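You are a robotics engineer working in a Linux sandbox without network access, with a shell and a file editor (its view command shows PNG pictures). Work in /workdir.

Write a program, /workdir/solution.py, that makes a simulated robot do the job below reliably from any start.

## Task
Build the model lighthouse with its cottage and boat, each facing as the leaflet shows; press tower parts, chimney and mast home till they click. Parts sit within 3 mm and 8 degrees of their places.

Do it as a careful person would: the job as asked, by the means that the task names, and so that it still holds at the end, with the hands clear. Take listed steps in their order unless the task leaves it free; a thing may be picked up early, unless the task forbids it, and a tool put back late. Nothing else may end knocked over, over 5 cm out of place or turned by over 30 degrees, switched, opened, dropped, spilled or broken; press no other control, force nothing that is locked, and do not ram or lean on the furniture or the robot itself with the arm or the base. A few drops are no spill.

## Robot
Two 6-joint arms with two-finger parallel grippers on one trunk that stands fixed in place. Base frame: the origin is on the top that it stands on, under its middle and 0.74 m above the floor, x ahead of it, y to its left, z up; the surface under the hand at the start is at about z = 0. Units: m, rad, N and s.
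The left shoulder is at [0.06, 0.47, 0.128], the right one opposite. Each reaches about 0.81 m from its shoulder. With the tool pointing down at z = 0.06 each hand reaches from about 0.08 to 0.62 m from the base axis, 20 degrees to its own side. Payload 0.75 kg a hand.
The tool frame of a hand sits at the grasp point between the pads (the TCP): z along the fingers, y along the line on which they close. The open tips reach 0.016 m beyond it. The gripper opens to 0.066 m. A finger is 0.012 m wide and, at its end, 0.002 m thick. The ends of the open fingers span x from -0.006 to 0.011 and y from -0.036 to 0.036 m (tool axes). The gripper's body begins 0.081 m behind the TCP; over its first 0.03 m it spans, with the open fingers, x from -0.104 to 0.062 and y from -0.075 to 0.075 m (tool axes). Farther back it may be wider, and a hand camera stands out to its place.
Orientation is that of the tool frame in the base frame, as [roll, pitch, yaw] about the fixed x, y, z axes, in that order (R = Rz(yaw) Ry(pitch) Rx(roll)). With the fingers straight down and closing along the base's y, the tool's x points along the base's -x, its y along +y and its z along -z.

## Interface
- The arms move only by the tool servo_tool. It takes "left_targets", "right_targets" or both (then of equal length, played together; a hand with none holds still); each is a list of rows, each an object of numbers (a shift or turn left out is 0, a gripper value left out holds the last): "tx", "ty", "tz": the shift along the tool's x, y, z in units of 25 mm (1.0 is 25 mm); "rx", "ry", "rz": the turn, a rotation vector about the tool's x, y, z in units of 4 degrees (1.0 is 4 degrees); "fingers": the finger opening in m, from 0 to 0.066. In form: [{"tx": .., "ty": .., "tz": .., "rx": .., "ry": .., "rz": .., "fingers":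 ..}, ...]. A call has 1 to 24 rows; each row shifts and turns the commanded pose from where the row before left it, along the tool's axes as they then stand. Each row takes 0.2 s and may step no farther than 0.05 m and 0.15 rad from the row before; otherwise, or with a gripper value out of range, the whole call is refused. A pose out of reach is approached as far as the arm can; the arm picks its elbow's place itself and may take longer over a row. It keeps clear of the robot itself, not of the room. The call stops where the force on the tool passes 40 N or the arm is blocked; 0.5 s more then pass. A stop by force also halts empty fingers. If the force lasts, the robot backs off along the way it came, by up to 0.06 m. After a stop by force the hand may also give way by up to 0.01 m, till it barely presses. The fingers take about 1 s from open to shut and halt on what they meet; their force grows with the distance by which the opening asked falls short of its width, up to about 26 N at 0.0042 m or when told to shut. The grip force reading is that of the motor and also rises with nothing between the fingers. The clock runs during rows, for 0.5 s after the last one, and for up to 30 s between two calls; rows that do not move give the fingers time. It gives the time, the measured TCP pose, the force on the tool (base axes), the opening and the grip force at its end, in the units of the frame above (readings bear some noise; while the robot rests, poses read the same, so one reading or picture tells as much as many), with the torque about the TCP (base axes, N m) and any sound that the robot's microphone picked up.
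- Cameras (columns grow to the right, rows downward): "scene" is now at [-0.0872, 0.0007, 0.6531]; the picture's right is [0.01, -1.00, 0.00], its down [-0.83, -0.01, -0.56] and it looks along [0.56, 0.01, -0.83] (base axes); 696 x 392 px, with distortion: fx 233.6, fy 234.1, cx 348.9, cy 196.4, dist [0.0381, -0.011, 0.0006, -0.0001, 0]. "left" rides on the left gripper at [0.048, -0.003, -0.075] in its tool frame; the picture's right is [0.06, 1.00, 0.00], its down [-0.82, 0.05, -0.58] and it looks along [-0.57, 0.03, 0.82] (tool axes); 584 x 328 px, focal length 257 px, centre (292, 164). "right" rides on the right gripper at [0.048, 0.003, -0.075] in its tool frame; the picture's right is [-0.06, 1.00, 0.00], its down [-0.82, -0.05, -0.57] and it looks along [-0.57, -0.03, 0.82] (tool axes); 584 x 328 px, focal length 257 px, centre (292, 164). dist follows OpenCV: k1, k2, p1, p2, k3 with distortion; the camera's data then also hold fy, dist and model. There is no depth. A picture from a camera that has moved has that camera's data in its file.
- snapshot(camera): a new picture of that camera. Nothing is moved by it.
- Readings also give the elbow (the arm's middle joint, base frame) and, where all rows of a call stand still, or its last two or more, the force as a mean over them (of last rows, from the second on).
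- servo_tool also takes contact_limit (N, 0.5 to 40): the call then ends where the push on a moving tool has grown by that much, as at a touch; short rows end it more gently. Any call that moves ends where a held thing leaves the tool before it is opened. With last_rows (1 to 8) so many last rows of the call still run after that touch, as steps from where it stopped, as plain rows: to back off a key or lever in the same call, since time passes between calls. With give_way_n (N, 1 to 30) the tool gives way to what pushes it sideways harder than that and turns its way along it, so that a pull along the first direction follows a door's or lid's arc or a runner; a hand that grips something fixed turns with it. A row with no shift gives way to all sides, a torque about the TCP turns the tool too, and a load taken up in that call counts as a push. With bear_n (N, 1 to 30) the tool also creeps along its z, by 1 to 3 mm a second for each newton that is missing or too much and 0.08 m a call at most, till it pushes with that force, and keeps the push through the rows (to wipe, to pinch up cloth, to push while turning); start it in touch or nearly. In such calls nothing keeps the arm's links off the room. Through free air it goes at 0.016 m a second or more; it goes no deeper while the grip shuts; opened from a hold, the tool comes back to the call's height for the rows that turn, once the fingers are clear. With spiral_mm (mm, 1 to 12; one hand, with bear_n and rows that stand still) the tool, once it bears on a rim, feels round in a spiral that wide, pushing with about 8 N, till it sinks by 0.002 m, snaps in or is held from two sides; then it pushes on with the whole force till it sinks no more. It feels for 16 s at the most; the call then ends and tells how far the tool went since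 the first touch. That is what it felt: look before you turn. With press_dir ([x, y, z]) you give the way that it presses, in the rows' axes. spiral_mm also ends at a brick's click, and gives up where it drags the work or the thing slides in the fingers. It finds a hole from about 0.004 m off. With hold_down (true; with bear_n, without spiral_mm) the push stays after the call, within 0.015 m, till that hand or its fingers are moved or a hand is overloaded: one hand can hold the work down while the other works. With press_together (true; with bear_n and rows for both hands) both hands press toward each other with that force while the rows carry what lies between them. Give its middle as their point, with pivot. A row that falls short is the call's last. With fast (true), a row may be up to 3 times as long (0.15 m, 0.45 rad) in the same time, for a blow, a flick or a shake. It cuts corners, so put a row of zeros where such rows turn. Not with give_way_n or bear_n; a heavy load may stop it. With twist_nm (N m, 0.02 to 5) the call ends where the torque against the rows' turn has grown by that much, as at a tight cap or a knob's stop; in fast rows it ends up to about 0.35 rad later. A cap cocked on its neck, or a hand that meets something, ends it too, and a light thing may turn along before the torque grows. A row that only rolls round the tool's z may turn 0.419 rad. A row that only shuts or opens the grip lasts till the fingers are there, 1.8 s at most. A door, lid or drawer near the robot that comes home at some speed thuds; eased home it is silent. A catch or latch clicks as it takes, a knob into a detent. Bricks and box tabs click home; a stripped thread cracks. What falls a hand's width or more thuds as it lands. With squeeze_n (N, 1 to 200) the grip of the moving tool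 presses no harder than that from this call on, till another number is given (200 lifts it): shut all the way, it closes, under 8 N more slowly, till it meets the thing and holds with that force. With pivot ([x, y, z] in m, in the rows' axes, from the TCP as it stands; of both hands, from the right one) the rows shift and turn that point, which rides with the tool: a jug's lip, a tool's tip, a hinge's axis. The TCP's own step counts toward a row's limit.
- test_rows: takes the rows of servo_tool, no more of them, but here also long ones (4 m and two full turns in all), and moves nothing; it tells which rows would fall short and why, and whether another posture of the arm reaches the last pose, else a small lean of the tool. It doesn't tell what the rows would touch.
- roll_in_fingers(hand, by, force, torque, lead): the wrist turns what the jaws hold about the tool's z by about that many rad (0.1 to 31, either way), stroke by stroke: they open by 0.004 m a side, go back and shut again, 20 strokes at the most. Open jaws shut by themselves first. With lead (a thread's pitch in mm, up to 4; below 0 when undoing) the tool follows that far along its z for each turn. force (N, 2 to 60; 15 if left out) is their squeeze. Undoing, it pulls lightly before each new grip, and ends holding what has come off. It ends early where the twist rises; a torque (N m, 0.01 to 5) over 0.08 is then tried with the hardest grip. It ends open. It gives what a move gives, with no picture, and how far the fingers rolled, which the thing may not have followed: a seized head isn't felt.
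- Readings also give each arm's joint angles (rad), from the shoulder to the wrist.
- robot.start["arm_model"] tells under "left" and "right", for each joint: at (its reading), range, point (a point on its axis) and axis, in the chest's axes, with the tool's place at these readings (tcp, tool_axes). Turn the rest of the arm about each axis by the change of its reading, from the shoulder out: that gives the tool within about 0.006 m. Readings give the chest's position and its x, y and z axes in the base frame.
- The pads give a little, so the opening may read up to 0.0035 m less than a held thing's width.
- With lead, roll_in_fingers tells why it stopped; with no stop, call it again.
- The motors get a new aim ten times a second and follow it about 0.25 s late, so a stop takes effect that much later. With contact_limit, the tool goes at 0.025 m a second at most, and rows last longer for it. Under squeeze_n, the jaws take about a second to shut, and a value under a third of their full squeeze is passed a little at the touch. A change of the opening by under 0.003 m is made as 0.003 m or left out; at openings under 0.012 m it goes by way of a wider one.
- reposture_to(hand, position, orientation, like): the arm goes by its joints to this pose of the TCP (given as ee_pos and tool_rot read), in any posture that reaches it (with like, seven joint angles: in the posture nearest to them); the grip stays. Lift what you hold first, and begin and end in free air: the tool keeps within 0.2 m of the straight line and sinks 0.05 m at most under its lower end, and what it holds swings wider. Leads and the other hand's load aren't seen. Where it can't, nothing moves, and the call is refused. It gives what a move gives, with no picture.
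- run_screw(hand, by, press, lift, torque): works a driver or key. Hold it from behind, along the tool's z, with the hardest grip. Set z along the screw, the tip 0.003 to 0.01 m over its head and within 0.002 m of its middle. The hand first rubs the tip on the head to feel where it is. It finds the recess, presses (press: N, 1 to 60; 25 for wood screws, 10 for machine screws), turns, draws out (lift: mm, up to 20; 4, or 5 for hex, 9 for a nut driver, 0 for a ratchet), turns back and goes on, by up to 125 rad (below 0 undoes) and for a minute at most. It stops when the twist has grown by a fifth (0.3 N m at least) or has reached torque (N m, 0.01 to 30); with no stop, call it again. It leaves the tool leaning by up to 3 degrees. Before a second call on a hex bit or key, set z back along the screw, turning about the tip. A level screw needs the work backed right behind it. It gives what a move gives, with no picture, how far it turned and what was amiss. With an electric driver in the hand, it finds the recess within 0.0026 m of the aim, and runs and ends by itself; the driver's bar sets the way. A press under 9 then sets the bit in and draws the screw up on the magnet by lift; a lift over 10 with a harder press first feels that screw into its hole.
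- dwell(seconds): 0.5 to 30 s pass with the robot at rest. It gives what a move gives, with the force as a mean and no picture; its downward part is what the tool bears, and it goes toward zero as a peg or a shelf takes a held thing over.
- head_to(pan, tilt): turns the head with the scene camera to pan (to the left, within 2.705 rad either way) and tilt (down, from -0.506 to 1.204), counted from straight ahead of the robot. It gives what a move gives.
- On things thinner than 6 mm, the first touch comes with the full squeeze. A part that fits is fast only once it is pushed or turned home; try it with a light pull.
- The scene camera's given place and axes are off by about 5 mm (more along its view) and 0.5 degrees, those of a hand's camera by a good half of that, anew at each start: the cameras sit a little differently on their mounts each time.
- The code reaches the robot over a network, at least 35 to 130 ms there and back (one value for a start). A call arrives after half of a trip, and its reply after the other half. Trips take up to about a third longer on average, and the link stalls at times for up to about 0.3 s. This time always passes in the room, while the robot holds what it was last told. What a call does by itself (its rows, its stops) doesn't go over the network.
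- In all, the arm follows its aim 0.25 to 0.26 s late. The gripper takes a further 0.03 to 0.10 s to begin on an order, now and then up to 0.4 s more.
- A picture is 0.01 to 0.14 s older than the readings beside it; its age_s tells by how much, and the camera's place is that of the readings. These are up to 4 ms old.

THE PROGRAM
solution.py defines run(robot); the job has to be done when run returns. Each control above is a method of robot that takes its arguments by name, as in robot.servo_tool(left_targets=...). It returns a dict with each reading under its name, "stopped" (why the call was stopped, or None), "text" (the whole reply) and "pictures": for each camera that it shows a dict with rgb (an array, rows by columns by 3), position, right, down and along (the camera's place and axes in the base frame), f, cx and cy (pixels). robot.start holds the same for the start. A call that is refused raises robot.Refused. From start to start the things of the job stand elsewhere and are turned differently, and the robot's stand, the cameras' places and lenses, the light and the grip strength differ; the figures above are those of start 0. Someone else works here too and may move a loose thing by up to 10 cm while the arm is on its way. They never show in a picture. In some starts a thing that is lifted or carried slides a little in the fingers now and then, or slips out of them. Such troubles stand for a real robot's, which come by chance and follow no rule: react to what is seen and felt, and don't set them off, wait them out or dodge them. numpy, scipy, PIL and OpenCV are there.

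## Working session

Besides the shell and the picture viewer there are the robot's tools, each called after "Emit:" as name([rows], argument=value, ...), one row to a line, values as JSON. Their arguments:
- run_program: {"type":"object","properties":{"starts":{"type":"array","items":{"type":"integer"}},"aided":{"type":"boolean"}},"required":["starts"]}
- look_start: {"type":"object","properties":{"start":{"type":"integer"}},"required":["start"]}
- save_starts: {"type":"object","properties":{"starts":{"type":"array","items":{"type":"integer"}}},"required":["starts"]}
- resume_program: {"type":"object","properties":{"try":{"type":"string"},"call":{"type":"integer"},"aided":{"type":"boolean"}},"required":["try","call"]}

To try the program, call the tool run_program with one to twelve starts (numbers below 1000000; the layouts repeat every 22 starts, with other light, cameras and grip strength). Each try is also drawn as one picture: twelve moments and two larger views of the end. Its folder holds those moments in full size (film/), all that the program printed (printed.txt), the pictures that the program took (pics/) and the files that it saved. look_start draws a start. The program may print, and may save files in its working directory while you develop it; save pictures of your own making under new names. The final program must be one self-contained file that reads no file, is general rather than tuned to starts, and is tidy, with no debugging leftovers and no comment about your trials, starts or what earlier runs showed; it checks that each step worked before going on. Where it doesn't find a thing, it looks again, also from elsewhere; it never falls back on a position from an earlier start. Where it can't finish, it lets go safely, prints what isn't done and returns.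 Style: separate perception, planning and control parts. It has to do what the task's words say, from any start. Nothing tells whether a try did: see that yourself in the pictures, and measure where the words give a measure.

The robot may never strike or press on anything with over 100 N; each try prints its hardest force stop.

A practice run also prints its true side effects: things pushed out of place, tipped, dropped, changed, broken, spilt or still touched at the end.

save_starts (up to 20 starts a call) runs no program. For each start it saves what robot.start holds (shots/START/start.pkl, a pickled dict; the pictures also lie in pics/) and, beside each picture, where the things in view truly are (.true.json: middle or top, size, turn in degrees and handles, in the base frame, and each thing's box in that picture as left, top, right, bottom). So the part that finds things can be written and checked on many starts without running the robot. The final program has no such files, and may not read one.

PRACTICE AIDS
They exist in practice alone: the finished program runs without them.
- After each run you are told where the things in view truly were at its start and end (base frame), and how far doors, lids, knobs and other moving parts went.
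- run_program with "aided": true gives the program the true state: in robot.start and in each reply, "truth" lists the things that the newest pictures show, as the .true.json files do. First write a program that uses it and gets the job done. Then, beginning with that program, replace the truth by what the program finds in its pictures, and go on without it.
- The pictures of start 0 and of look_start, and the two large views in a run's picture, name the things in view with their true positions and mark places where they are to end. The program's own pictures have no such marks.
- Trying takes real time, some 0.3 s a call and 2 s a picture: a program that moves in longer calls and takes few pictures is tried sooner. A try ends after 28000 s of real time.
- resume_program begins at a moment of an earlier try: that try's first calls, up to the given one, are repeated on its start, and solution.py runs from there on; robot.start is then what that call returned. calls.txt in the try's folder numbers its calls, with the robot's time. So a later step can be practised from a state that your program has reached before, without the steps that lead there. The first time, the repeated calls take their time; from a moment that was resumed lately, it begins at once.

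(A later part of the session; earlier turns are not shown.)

View /workdir/pics/a.png

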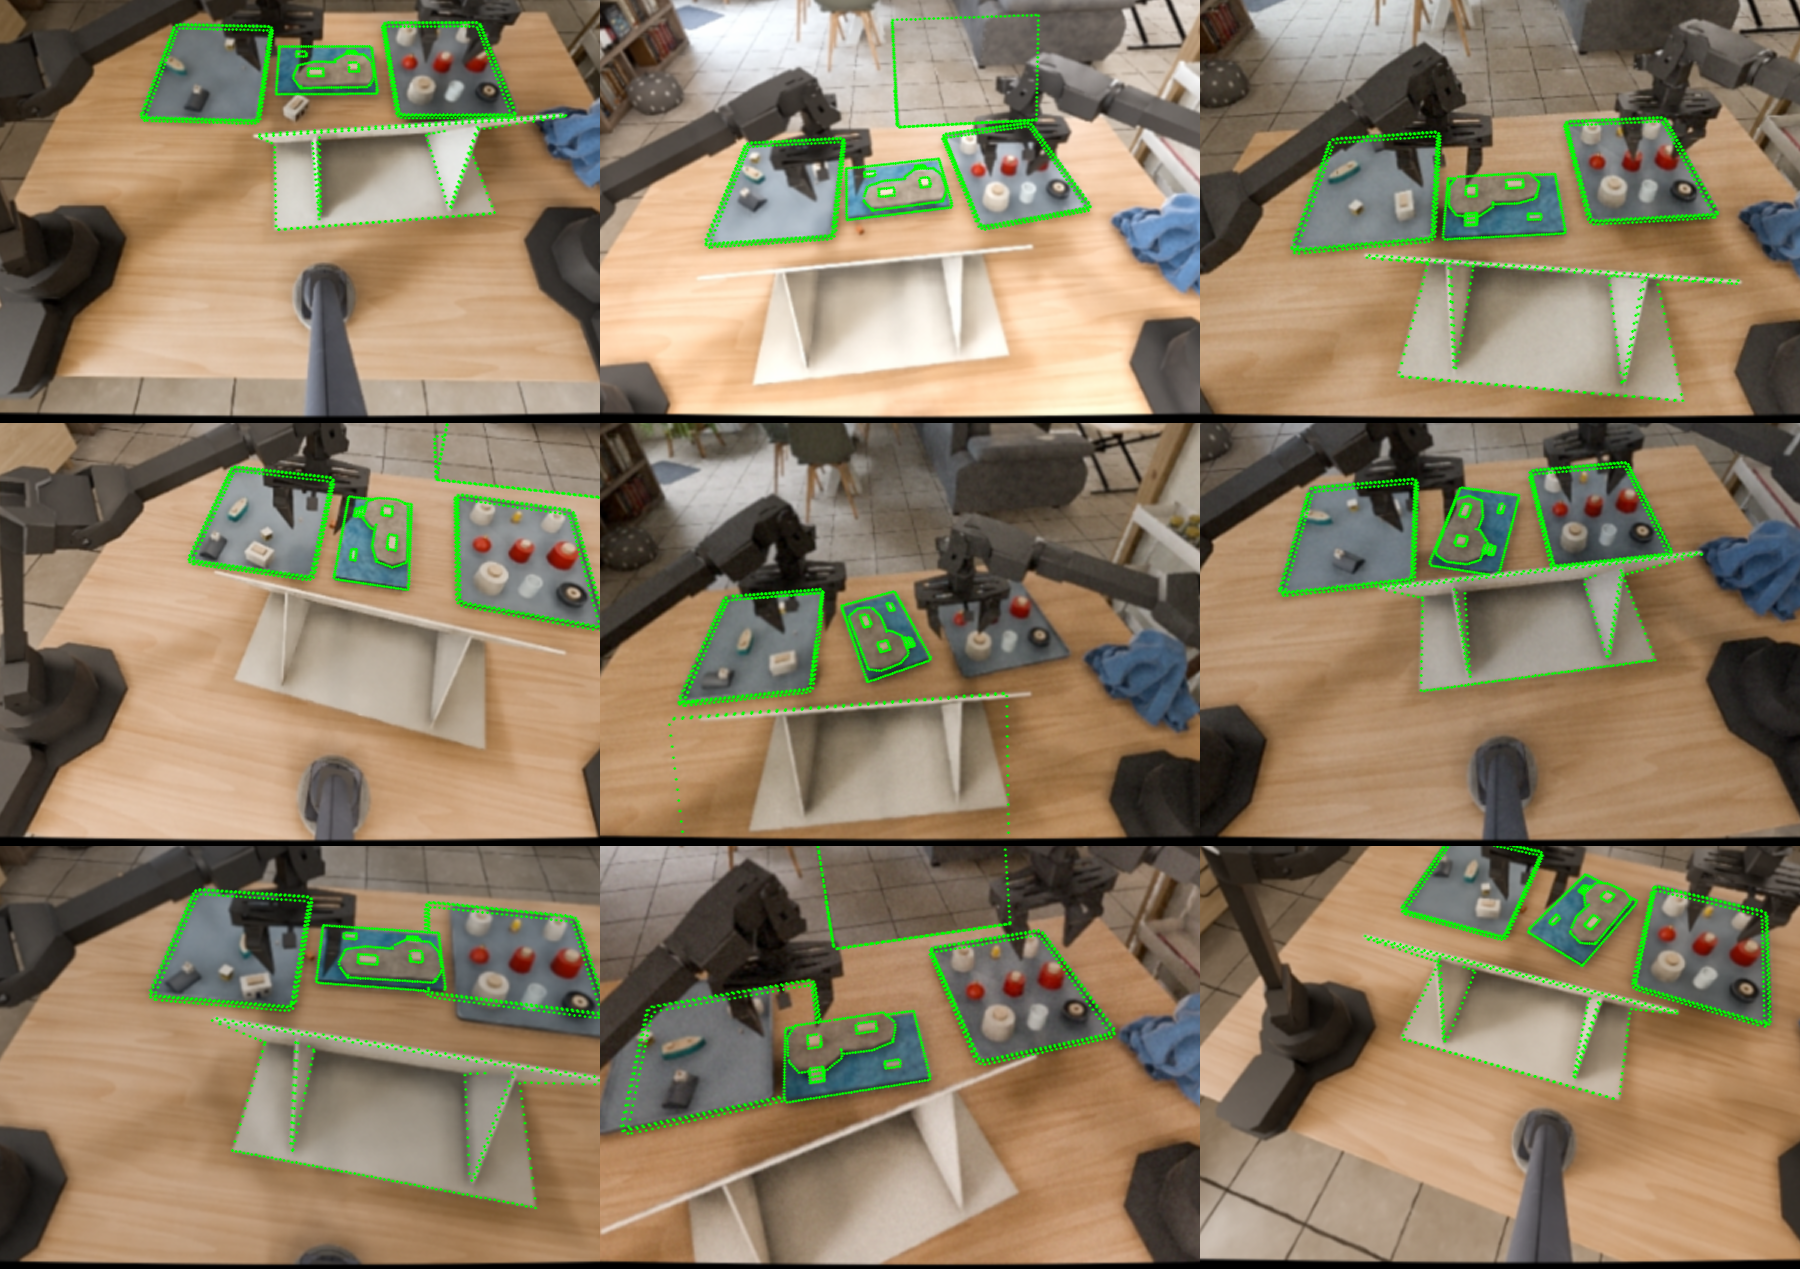

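```bash
cd /workdir && wc -l src/*.py dev/*.py && cat src/00_head.py src/10_frames.py src/20_shapes.py
```

```text
    24 src/00_head.py
    74 src/10_frames.py
   278 src/20_shapes.py
    66 src/30_kin.py
   286 src/40_vision.py
   136 src/50_belief.py
    96 src/55_world.py
   111 src/58_search.py
    97 src/70_arm.py
    27 dev/aid.py
    60 dev/ba.py
    73 dev/ex.py
     4 dev/lib.py
    36 dev/pal.py
    15 dev/plot.py
    14 dev/rect.py
   123 dev/shapes.py
    10 dev/t1.py
    27 dev/t10.py
    12 dev/t11.py
    15 dev/t12.py
    55 dev/t13.py
     8 dev/t14.py
    12 dev/t15.py
    12 dev/t2.py
    27 dev/t3.py
     9 dev/t4.py
     9 dev/t5.py
    18 dev/t6.py
    12 dev/t7.py
    15 dev/t8.py
    11 dev/t8b.py
     7 dev/t9.py
   131 dev/tk.py
    23 dev/x1.py
    11 dev/x2.py
    20 dev/x3.py
    78 dev/x_common.py
  2042 total
"""Builds the model lighthouse, its cottage and its boat on the island.

Geometry    frames, the shapes of the kit and the kinematics of the arms
Perception  finds things in pictures and keeps a joint estimate of things, arms and cameras
Planning    chooses grasps, regrasps, viewpoints and collision-free paths
Control     moves the soft arms accurately, picks, fits, presses and checks each part

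Lengths are in metres and angles in radians, except in the shapes, which are drawn in millimetres.
"""
from dataclasses import dataclass, field
from functools import lru_cache

import cv2
import numpy as np
from scipy.spatial import ConvexHull
from scipy.spatial.transform import Rotation

MM = 0.001
DEG = np.pi / 180
UP = np.array([0.0, 0.0, 1.0])


class Trouble(Exception):
    """A step did not work."""
# ======================================================================================
# Geometry: frames
# ======================================================================================

def turn(axis, angle):
    """Rotation matrices about the x (0), y (1) or z (2) axis."""
    angle = np.asarray(angle, float)
    i, j = (axis + 1) % 3, (axis + 2) % 3
    out = np.zeros(angle.shape + (3, 3))
    out[..., axis, axis] = 1
    out[..., i, i] = out[..., j, j] = np.cos(angle)
    out[..., j, i] = np.sin(angle)
    out[..., i, j] = -out[..., j, i]
    return out


def frame(position=(0, 0, 0), rotation=np.eye(3)):
    position = np.asarray(position, float)
    out = np.zeros(np.broadcast_shapes(position.shape[:-1], rotation.shape[:-2]) + (4, 4))
    out[..., :3, :3], out[..., :3, 3], out[..., 3, 3] = rotation, position, 1
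    return out


def inverse(pose):
    back = np.swapaxes(pose[..., :3, :3], -1, -2)
    return frame(-(back @ pose[..., :3, 3:])[..., 0], back)


def apply(pose, points):
    return np.asarray(points, float) @ np.swapaxes(pose[..., :3, :3], -1, -2) + (
        pose[:3, 3] if pose.ndim == 2 else pose[..., None, :3, 3])


def shifted(pose, shift):
    return frame(pose[..., :3, 3] + shift, pose[..., :3, :3])


def nudge(pose, step):
    """The pose shifted by step[:3] and turned about its own origin by the rotation vector step[3:]."""
    return frame(pose[:3, 3] + step[:3], cv2.Rodrigues(np.array(step[3:], float))[0] @ pose[:3, :3])


def difference(goal, pose):
    """The step that nudges pose to goal."""
    return np.r_[goal[:3, 3] - pose[:3, 3], Rotation.from_matrix(goal[:3, :3] @ pose[:3, :3].T).as_rotvec()]


def lever(offset):
    """Carries a small step of a rigid body over to a point of it that lies at offset."""
    x, y, z = offset
    out = np.eye(6)
    out[:3, 3:] = [[0, z, -y], [-z, 0, x], [y, -x, 0]]
    return out


def norm(vectors):
    return np.linalg.norm(vectors, axis=-1)


def unit(vectors):
    return vectors / np.maximum(norm(vectors)[..., None], 1e-12)


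def heading(pose):
    return np.arctan2(pose[1, 0], pose[0, 0])


def wrap(angle):
    return (angle + np.pi) % (2 * np.pi) - np.pi


def spread(shift, angle):
    """A 6 x 6 covariance from the standard deviations of shift and angle (numbers or triples)."""
    return np.diag(np.r_[np.ones(3) * shift, np.ones(3) * angle] ** 2)
# ======================================================================================
# Geometry: shapes (millimetres)
# ======================================================================================

PALETTE = {    # logarithms of red / green, blue / green and brightness: their means, then their deviations
    "none": (0, 0, 4.4, 0.7, 0.6, 0.9),
    "table": (0.30, -0.37, 4.58, 0.04, 0.06, 0.25), "tray": (-0.03, 0.03, 4.57, 0.035, 0.03, 0.22),
    "white": (0.08, -0.10, 4.93, 0.05, 0.06, 0.3), "wood": (0.15, -0.19, 5.0, 0.05, 0.07, 0.3),
    "red": (1.4, -0.5, 3.6, 0.5, 0.3, 0.55), "black": (0, 0.02, 3.6, 0.07, 0.07, 0.33),
    "glass": (0, -0.02, 5.05, 0.04, 0.05, 0.17), "yellow": (0.26, -1.2, 4.4, 0.07, 0.45, 0.45),
    "brass": (0.31, -1.0, 4.2, 0.1, 0.35, 0.4), "slate": (0.02, -0.01, 4.05, 0.06, 0.05, 0.3),
    "teal": (-0.8, 0, 3.8, 0.4, 0.06, 0.35), "brown": (0.36, -0.3, 3.6, 0.12, 0.15, 0.35),
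    "clay": (0.68, -0.75, 4.25, 0.12, 0.28, 0.38), "navy": (-0.07, 0.14, 3.6, 0.16, 0.13, 0.35),
    "sea": (-0.49, 0.18, 4.5, 0.14, 0.05, 0.25), "rock": (0.12, -0.17, 4.68, 0.035, 0.04, 0.2),
    "stone": (0.08, -0.09, 4.98, 0.04, 0.04, 0.2), "card": (0.07, -0.11, 4.75, 0.05, 0.07, 0.4)}
MATERIALS = tuple(PALETTE)


def loft(rings, materials):
    """A surface through rings of equally many points, as corners, triangles and their materials."""
    count = len(rings[0])
    if isinstance(materials, str):
        materials = [materials] * (len(rings) - 1)
    a = (np.arange(len(materials))[:, None] * count + np.arange(count)).ravel()
    b = a - a % count + (a + 1) % count
    paint = np.repeat([MATERIALS.index(name) for name in materials], count)
    return np.vstack(rings), np.r_[np.c_[a, b, b + count], np.c_[a, b + count, a + count]], np.r_[paint, paint]


def level(outline, z):
    return np.c_[np.asarray(outline, float), np.full(len(outline), z)]


def lathe(profile, materials, at=(0, 0), count=36):
    angles = np.arange(count) * 2 * np.pi / count
    return loft([level(np.c_[np.cos(angles), np.sin(angles)] * radius + at, z) for radius, z in profile], materials)


def hub(ring):
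    return np.tile(np.mean(ring, 0), (len(ring), 1))


def closed(rings, material):
    return loft([hub(rings[0]), *rings, hub(rings[-1])], material)


def rectangle(width, depth, at=(0, 0)):
    return np.array([(-width, -depth), (width, -depth), (width, depth), (-width, depth)]) / 2 + at


def rounded(width, depth, radius):
    angles = (np.arange(4)[:, None] + np.linspace(0, 1, 5)) * np.pi / 2
    corners = np.array([(1, 1), (-1, 1), (-1, -1), (1, -1)])[:, None] * (width / 2 - radius, depth / 2 - radius)
    return (np.stack([np.cos(angles), np.sin(angles)], -1) * radius + corners).reshape(-1, 2)


def inset(outline, by):
    along = unit(np.roll(outline, -1, 0) - outline)
    inward = np.c_[-along[:, 1], along[:, 0]]
    mitre = inward + np.roll(inward, 1, 0)
    return outline + by * mitre / (mitre * inward).sum(1, keepdims=True)


def prism(outline, low, high, material, chamfer=0.0, drop=None):
    outline, drop = np.asarray(outline, float), chamfer if drop is None else drop
    return closed([level(outline, low), level(outline, high - drop), level(inset(outline, chamfer), high)], material)


def round_peg(radius, low, high, at=(0, 0), count=32):
    return lathe([(0, low), (radius, low), (radius, high - 2), (radius - 1, high), (0, high)], "wood", at, count)


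def square_peg(width, depth, low, high, at=(0, 0)):
    return prism(rectangle(width, depth, at), low, high, "wood", 1.3, 1.9)


def pane(left, right, low, high, y, quarter=0, y_high=None):
    """A painted door or window on the wall that faces -y, turned by so many quarters."""
    y_high = y if y_high is None else y_high
    ring = np.array([(left, y, low), (right, y, low), (right, y_high, high), (left, y_high, high)])
    ring = ring @ turn(2, quarter * np.pi / 2).T
    return loft([ring, hub(ring)], "navy")


class Mesh:
    """Triangles, and the edges among them that can show in a picture."""

    def __init__(self, pieces):
        corners, faces, paints, offset = [], [], [], 0
        for points, triangles, paint in pieces:
            _, first, same = np.unique(np.round(points, 6) + 0.0, axis=0, return_index=True, return_inverse=True)
            corners.append(points * MM)
            faces.append(first[same.ravel()][triangles] + offset)
            paints.append(paint)
            offset += len(points)
        self.corners, faces = np.vstack(corners), np.vstack(faces)
        a, b, c = self.corners[faces.T]
        normals = np.cross(b - a, c - a)
        real = norm(normals) > 1e-12
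        self.faces, self.normals, self.paint = faces[real], unit(normals[real]), np.concatenate(paints)[real]
        self.areas = norm(normals[real]) / 2
        beside = {}
        for index, face in enumerate(self.faces):
            for pair in zip(face, np.roll(face, 1)):
                beside.setdefault((min(pair), max(pair)), []).append(index)
        sides = np.array([(faces[0], faces[-1]) for faces in beside.values()])
        flatness = (self.normals[sides[:, 0]] * self.normals[sides[:, 1]]).sum(1)
        crease = (flatness < 0.55) | (np.ptp(self.paint[sides], axis=1) > 0) | (sides[:, 0] == sides[:, 1])
        keep = crease | (flatness < 0.9999)
        self.edges, self.sides, self.crease = np.array(list(beside))[keep], sides[keep], crease[keep]
        self.low, self.high = self.corners.min(0), self.corners.max(0)
        self.middle = (self.low + self.high) / 2
        self.radius = norm(self.corners - self.middle).max()
        self.hull = self.corners[ConvexHull(self.corners).vertices]

    def scatter(self, count):
        """Points spread evenly over the surface, with their normals and materials."""
        total = np.cumsum(self.areas)
        face = np.searchsorted(total, (np.arange(count) + 0.5) / count * total[-1])
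        shares = np.random.default_rng(0).dirichlet((1.5, 1.5, 1.5), count)
        return (self.corners[self.faces[face]] * shares[..., None]).sum(1), self.normals[face], self.paint[face]


def block(width, depth, low, high, at=(0, 0), radius=0.0, pose=np.eye(4)):
    """A collision solid: its frame, its half sizes and the radius of its upright edges."""
    middle = frame(np.array([*at, (low + high) / 2]) * MM)
    return pose @ middle, np.array([width, depth, high - low]) / 2 * MM, radius * MM


def drum(radius, low, high, at=(0, 0)):
    return block(2 * radius, 2 * radius, low, high, at, radius)


@dataclass(eq=False)
class Kind:
    """A piece of the kit: how it looks, where it goes and how it can be held."""
    name: str
    mesh: Mesh
    solids: list
    round: bool = False     # it looks the same at every turn about its axis
    on: str = None          # the piece that it goes onto
    seat: tuple = None      # its place in that piece's frame
    depth: float = 0        # how far it slides on
    clicks: bool = False
    grips: tuple = ()       # azimuth of the lean (degrees), width, point of contact, how far behind the fingertips


ROCK = np.array([(-99.8, 65.6), (-113.7, 39.9), (-111.8, -5.2), (-95.8, -30.2), (-49.1, -33.4), (-22.2, -12.2),
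                 (-21.3, -4.3), (29.7, -5.9), (69.6, 6.1), (79.6, 40.1), (61.6, 68.2), (-33.9, 66.5)])
SEA_TOP, ROCK_TOP, TRAY_FLOOR = 16, 30, 4
TOWER_AT, COTTAGE_AT, BOAT_AT = (-66, 18), (26, 34), (62, -43)


def island_kind():
    sea = rectangle(240, 150)
    pieces = [closed([level(inset(sea, 2), 0), level(sea, 2), level(sea, SEA_TOP - 2), level(inset(sea, 2), SEA_TOP)], "sea"),
              loft([level(ROCK, SEA_TOP), level(ROCK, ROCK_TOP - 2), level(inset(ROCK, 1.4), ROCK_TOP),
                    level(ROCK * 0 + (-45, 25), ROCK_TOP)], "rock"),
              square_peg(22, 22, ROCK_TOP, 40, TOWER_AT), square_peg(36, 18, ROCK_TOP, 38, COTTAGE_AT),
              square_peg(26, 11, SEA_TOP, 23, BOAT_AT)]
    pieces += [prism(rectangle(23, 7.3, (-66, -36.3 - 7.3 * step)), SEA_TOP, 26 - 4 * step, "stone") for step in range(3)]
    return Kind("island", Mesh(pieces), [block(240, 150, 0, SEA_TOP), block(94, 100, 0, ROCK_TOP, (-67, 16), 22),
                                         block(130, 74, 0, ROCK_TOP, (15, 31), 15), block(23, 22, 0, 25, (-66, -43)),
                                         block(22, 22, 0, 40, TOWER_AT), block(36, 18, 0, 38, COTTAGE_AT),
                                         block(26, 11, 0, 23, BOAT_AT)])


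def ring_kind(name, material, below, above, peg, on, seat, height=34, door=False):
    pieces = [lathe([(0, 0), (below, 0), (above, height), (0, height)], material, count=40),
              round_peg(peg, height, height + 10)]
    if door:
        pieces.append(pane(-6.2, 6.2, 2, 25, -below - 0.1, y_high=-below + 1.4))
    grips = [(azimuth, below + above, (0, 0, height * 0.55), 13) for azimuth in (range(0, 360, 15) if door else [0])]
    return Kind(name, Mesh(pieces), [drum(below, 0, height / 2), drum((below + above) / 2, 0, height),
                                     drum(peg, 0, height + 10)], not door, on, seat, 10, True, tuple(grips))


def tower_kinds():
    gallery = [lathe([(0, 0), (15.5, 0), (17.1, 9), (27, 9), (27, 20.7), (23.8, 20.7), (23.8, 14), (0, 14)], "black", count=40),
               lathe([(12, 14), (12, 20.5), (11, 22), (4, 22), (4, 14), (0, 14)], ["wood"] * 3 + ["black"] * 2)]
    beacon = [lathe([(0, 0), (3, 0), (3, 7.5), (7.5, 7.5), (7.5, 19), (5.7, 23.5), (2.4, 26), (0, 26)], "yellow", count=24)]
    glass = [lathe([(12, 0), (15.6, 0), (15.6, 38), (12, 38), (12, 0)], "glass", count=40)]
    dome = [lathe([(0, 0), (11, 0), (11, 6.4), (18.5, 6.4), (19, 14), (18, 16), (15, 21), (10.5, 26), (2.4, 29.6),
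                   (2.4, 35), (3.8, 35.5), (1.8, 40), (0, 40)], ["red"] * 9 + ["brass"] * 3)]
    return [
        ring_kind("foot", "white", 29, 26.6, 13.4, "island", (*TOWER_AT, ROCK_TOP), 38, door=True),
        ring_kind("wide red ring", "red", 26.2, 24, 12.1, "foot", (0, 0, 38)),
        ring_kind("wide white ring", "white", 24.1, 21.8, 10.3, "wide red ring", (0, 0, 34)),
        ring_kind("narrow red ring", "red", 21.1, 18.9, 9.2, "wide white ring", (0, 0, 34)),
        ring_kind("narrow white ring", "white", 19.1, 17.2, 7.4, "narrow red ring", (0, 0, 34)),
        Kind("gallery", Mesh(gallery), [drum(17, 0, 22), drum(27, 9, 21)], True, "narrow white ring", (0, 0, 34), 10, True,
             ((0, 54, (0, 0, 15), 8),)),
        Kind("beacon", Mesh(beacon), [drum(3, 0, 8), drum(7.5, 7.5, 26)], True, "gallery", (0, 0, 14.5), 7.5, True,
             ((0, 15, (0, 0, 17), 5),)),
        Kind("glass", Mesh(glass), [drum(15.6, 0, 38)], True, "gallery", (0, 0, 14), 8, True, ((0, 31, (0, 0, 25), 12),)),
        Kind("dome", Mesh(dome), [drum(11, 0, 26), drum(19, 6.4, 18), drum(4, 0, 40)], True, "glass", (0, 0, 31.6), 6.4, True,
             ((0, 38, (0, 0, 11.5), 7),))]


def cottage_kinds():
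    walls = [prism(rectangle(52, 34), 0, 27.5, "white"), square_peg(32, 16, 27.5, 35), pane(-4.4, 4.4, 0.3, 17.7, -17.1),
             pane(12, 20, 10.5, 19.2, -17.1), pane(-20, -12, 10.5, 19.2, -17.1)]
    gables = [np.array([(x, -20, 0), (x, 20, 0), (x, 20, 8.5), (x, 0, 22.7), (x, -20, 8.5)]) for x in (-28, 28)]
    stack = np.array([(10, -7, 17.7), (24, -7, 17.7), (24, 0, 22.7), (24, 7, 17.7), (10, 7, 17.7), (10, 0, 22.7)])
    roof = [closed(gables, "slate"), closed([stack, level(stack[:, :2], 28.6)], "white"), round_peg(3, 28.6, 38, (17, 0), 16)]
    chimney = [lathe([(3.5, 8), (3.5, 0), (6.3, 0), (6.3, 16), (3.5, 16), (3.5, 8)], ["black"] + ["clay"] * 3 + ["black"], count=24)]
    return [
        Kind("cottage", Mesh(walls), [block(52, 34, 0, 27.5), block(32, 16, 0, 35)], False, "island", (*COTTAGE_AT, ROCK_TOP),
             8, False, tuple((azimuth, 52 if azimuth % 180 else 34, (0, 0, 17), 11) for azimuth in (0, 90, 180, 270))),
        Kind("roof", Mesh(roof), [block(56, 40, 0, 10), block(56, 20, 0, 20), block(14, 14, 0, 28.6, (17, 0)),
                                  drum(3, 0, 38, (17, 0))], False, "cottage", (0, 0, 27.5), 7.5, False,
             tuple((azimuth, 56, (0, 0, 11), 7) if azimuth % 180 else (azimuth, 40, (0, 0, 6), 4) for azimuth in (0, 90, 180, 270))),
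        Kind("chimney", Mesh(chimney), [drum(6.3, 0, 16)], True, "roof", (17, 0, 28.6), 9.4, True, ((0, 12.6, (0, 0, 9), 4.5),))]


def boat_kinds():
    side = [(-36, 11), (-22.3, 14), (9.8, 14), (26, 8)]
    plan = np.array([(x, -y) for x, y in side] + [(36, 0)] + side[::-1])
    boat = [loft([level(plan * 0, 0), level(plan, 0), level(plan, 17.5), level(plan * (0.915, 0.86) - (0.3, 0), 17.51),
                  level(plan * 0, 17.51)], ["teal"] * 3 + ["wood"]),
            square_peg(10, 10, 17.5, 24.8, (-19, 0)), round_peg(2.6, 17.5, 27, (13, 0), 16)]
    wheelhouse = [prism(rectangle(18, 18), 0, 18.5, "yellow"), prism(rectangle(20.4, 20.4), 18.5, 20, "white")]
    wheelhouse += [pane(-5.3, 5.3, 10.2, 14.8, -9.1, quarter) for quarter in range(4)]
    mast = [lathe([(0, 0), (6, 0), (6, 16), (2.5, 16), (1.8, 58.4), (3.2, 61), (1.9, 64), (0, 64)],
                  ["brown"] * 4 + ["red"] * 3, count=20)]
    return [
        Kind("boat", Mesh(boat), [block(56, 28, 0, 17.5, (-8, 0), 5), block(30, 14, 0, 17.5, (21, 0), 7),
                                  block(10, 10, 0, 24.8, (-19, 0)), drum(2.6, 0, 27, (13, 0))], False, "island",
             (*BOAT_AT, SEA_TOP), 7, False, ((0, 28, (-5, 0, 10), 7), (180, 28, (-5, 0, 10), 7))),
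        Kind("wheelhouse", Mesh(wheelhouse), [block(19, 19, 0, 20)], False, "boat", (-19, 0, 17.5), 7.3, False,
             tuple((azimuth, 18, (0, 0, 11), 6) for azimuth in (0, 90, 180, 270))),
        Kind("mast", Mesh(mast), [drum(6, 0, 16), drum(3, 0, 64)], True, "boat", (13, 0, 17.5), 9.5, True,
             ((0, 12, (0, 0, 10), 5),))]


def fixture_kinds():
    tray = [loft([level(rounded(*size), z) for *size, z in [(264, 313, 14, 0), (271, 321, 14, 6), (268, 318, 12.5, 13),
                                                           (262, 312, 10, 13), (255, 305, 8, 4), (0, 0, 0, 4)]], "tray")]
    rims = [block(8, 321, 0, 13, (x, 0)) for x in (-131.5, 131.5)] + [block(271, 8, 0, 13, (0, y)) for y in (-156.5, 156.5)]
    slope = frame((0, -0.095, 0), turn(0, -30 * DEG))
    board = prism(rectangle(420, 3), 0, 305, "card")
    leaflet = [prism(rectangle(420, 193), 0, 2, "card"), (apply(slope, board[0] * MM) / MM, *board[1:])]
    leaflet += [closed([np.array([(x + side, -92, 2), (x + side, 84, 2), (x + side, 22, 200)]) for side in (-1.5, 1.5)], "card")
                for x in (-126, 126)]
    return [Kind("tray", Mesh(tray), [block(262, 312, 0, TRAY_FLOOR), *rims]),
            Kind("leaflet", Mesh(leaflet), [block(420, 4, 0, 305, pose=slope), block(256, 110, 0, 150, (0, 30))]),
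            Kind("holder", Mesh([lathe([(0, 0), (9.6, 0), (9.6, 11), (0, 11)], "wood", count=24)]), [drum(9.6, 0, 11)], True)]


PARTS = tower_kinds() + cottage_kinds() + boat_kinds()    # in the order of the leaflet's steps
KINDS = {kind.name: kind for kind in [island_kind(), *PARTS, *fixture_kinds()]}


@lru_cache
def rests(kind):
    """The poses in which a piece can lie on level ground, upright first."""
    hull = ConvexHull(kind.mesh.hull)
    cones = kind.mesh.hull[hull.simplices] - kind.mesh.middle
    volumes = np.abs(np.linalg.det(cones))
    centre = kind.mesh.middle + volumes @ cones.sum(1) / 4 / volumes.sum()
    poses, downs = [frame((0, 0, 3 * MM * (kind.name == "beacon")))], [-UP]
    for *down, offset in hull.equations:
        down = np.array(down)
        foot = centre - (centre @ down + offset) * down
        if kind.mesh.radius < 0.05 and (hull.equations @ np.r_[foot, 1]).max() < 1e-7:
            down = np.array([np.hypot(*down[:2]), 0, down[2]]) if kind.round else down
            if (np.array(downs) @ down).max() < np.cos((12 if kind.round else 35) * DEG):
                rotation = turn(1, np.arccos(np.clip(-down[2], -1, 1))) @ turn(2, -np.arctan2(down[1], down[0]))
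                downs.append(down)
                poses.append(frame(-UP * (kind.mesh.hull @ rotation[2]).min(), rotation))
    return poses


def finger_hulls(opening):
    """Convex clouds of points in the tool frame that enclose what a hand's camera sees of its fingers."""
    wedge = [(-2.5, 0, 16), (7.5, 0, 16), (7.5, 1.5, 16), (25, 2, -60), (25, 27, -60), (-14, 2.5, -75), (-14, 90, -75)]
    bar = [(x, y, z) for x, z in ((26, -43), (32, -50), (20, -60)) for y in (6, 30)]
    return [(np.array(cloud) * MM + (0, opening / 2, 0)) * (1, side, 1) for cloud in (wedge, bar) for side in (1, -1)]
```

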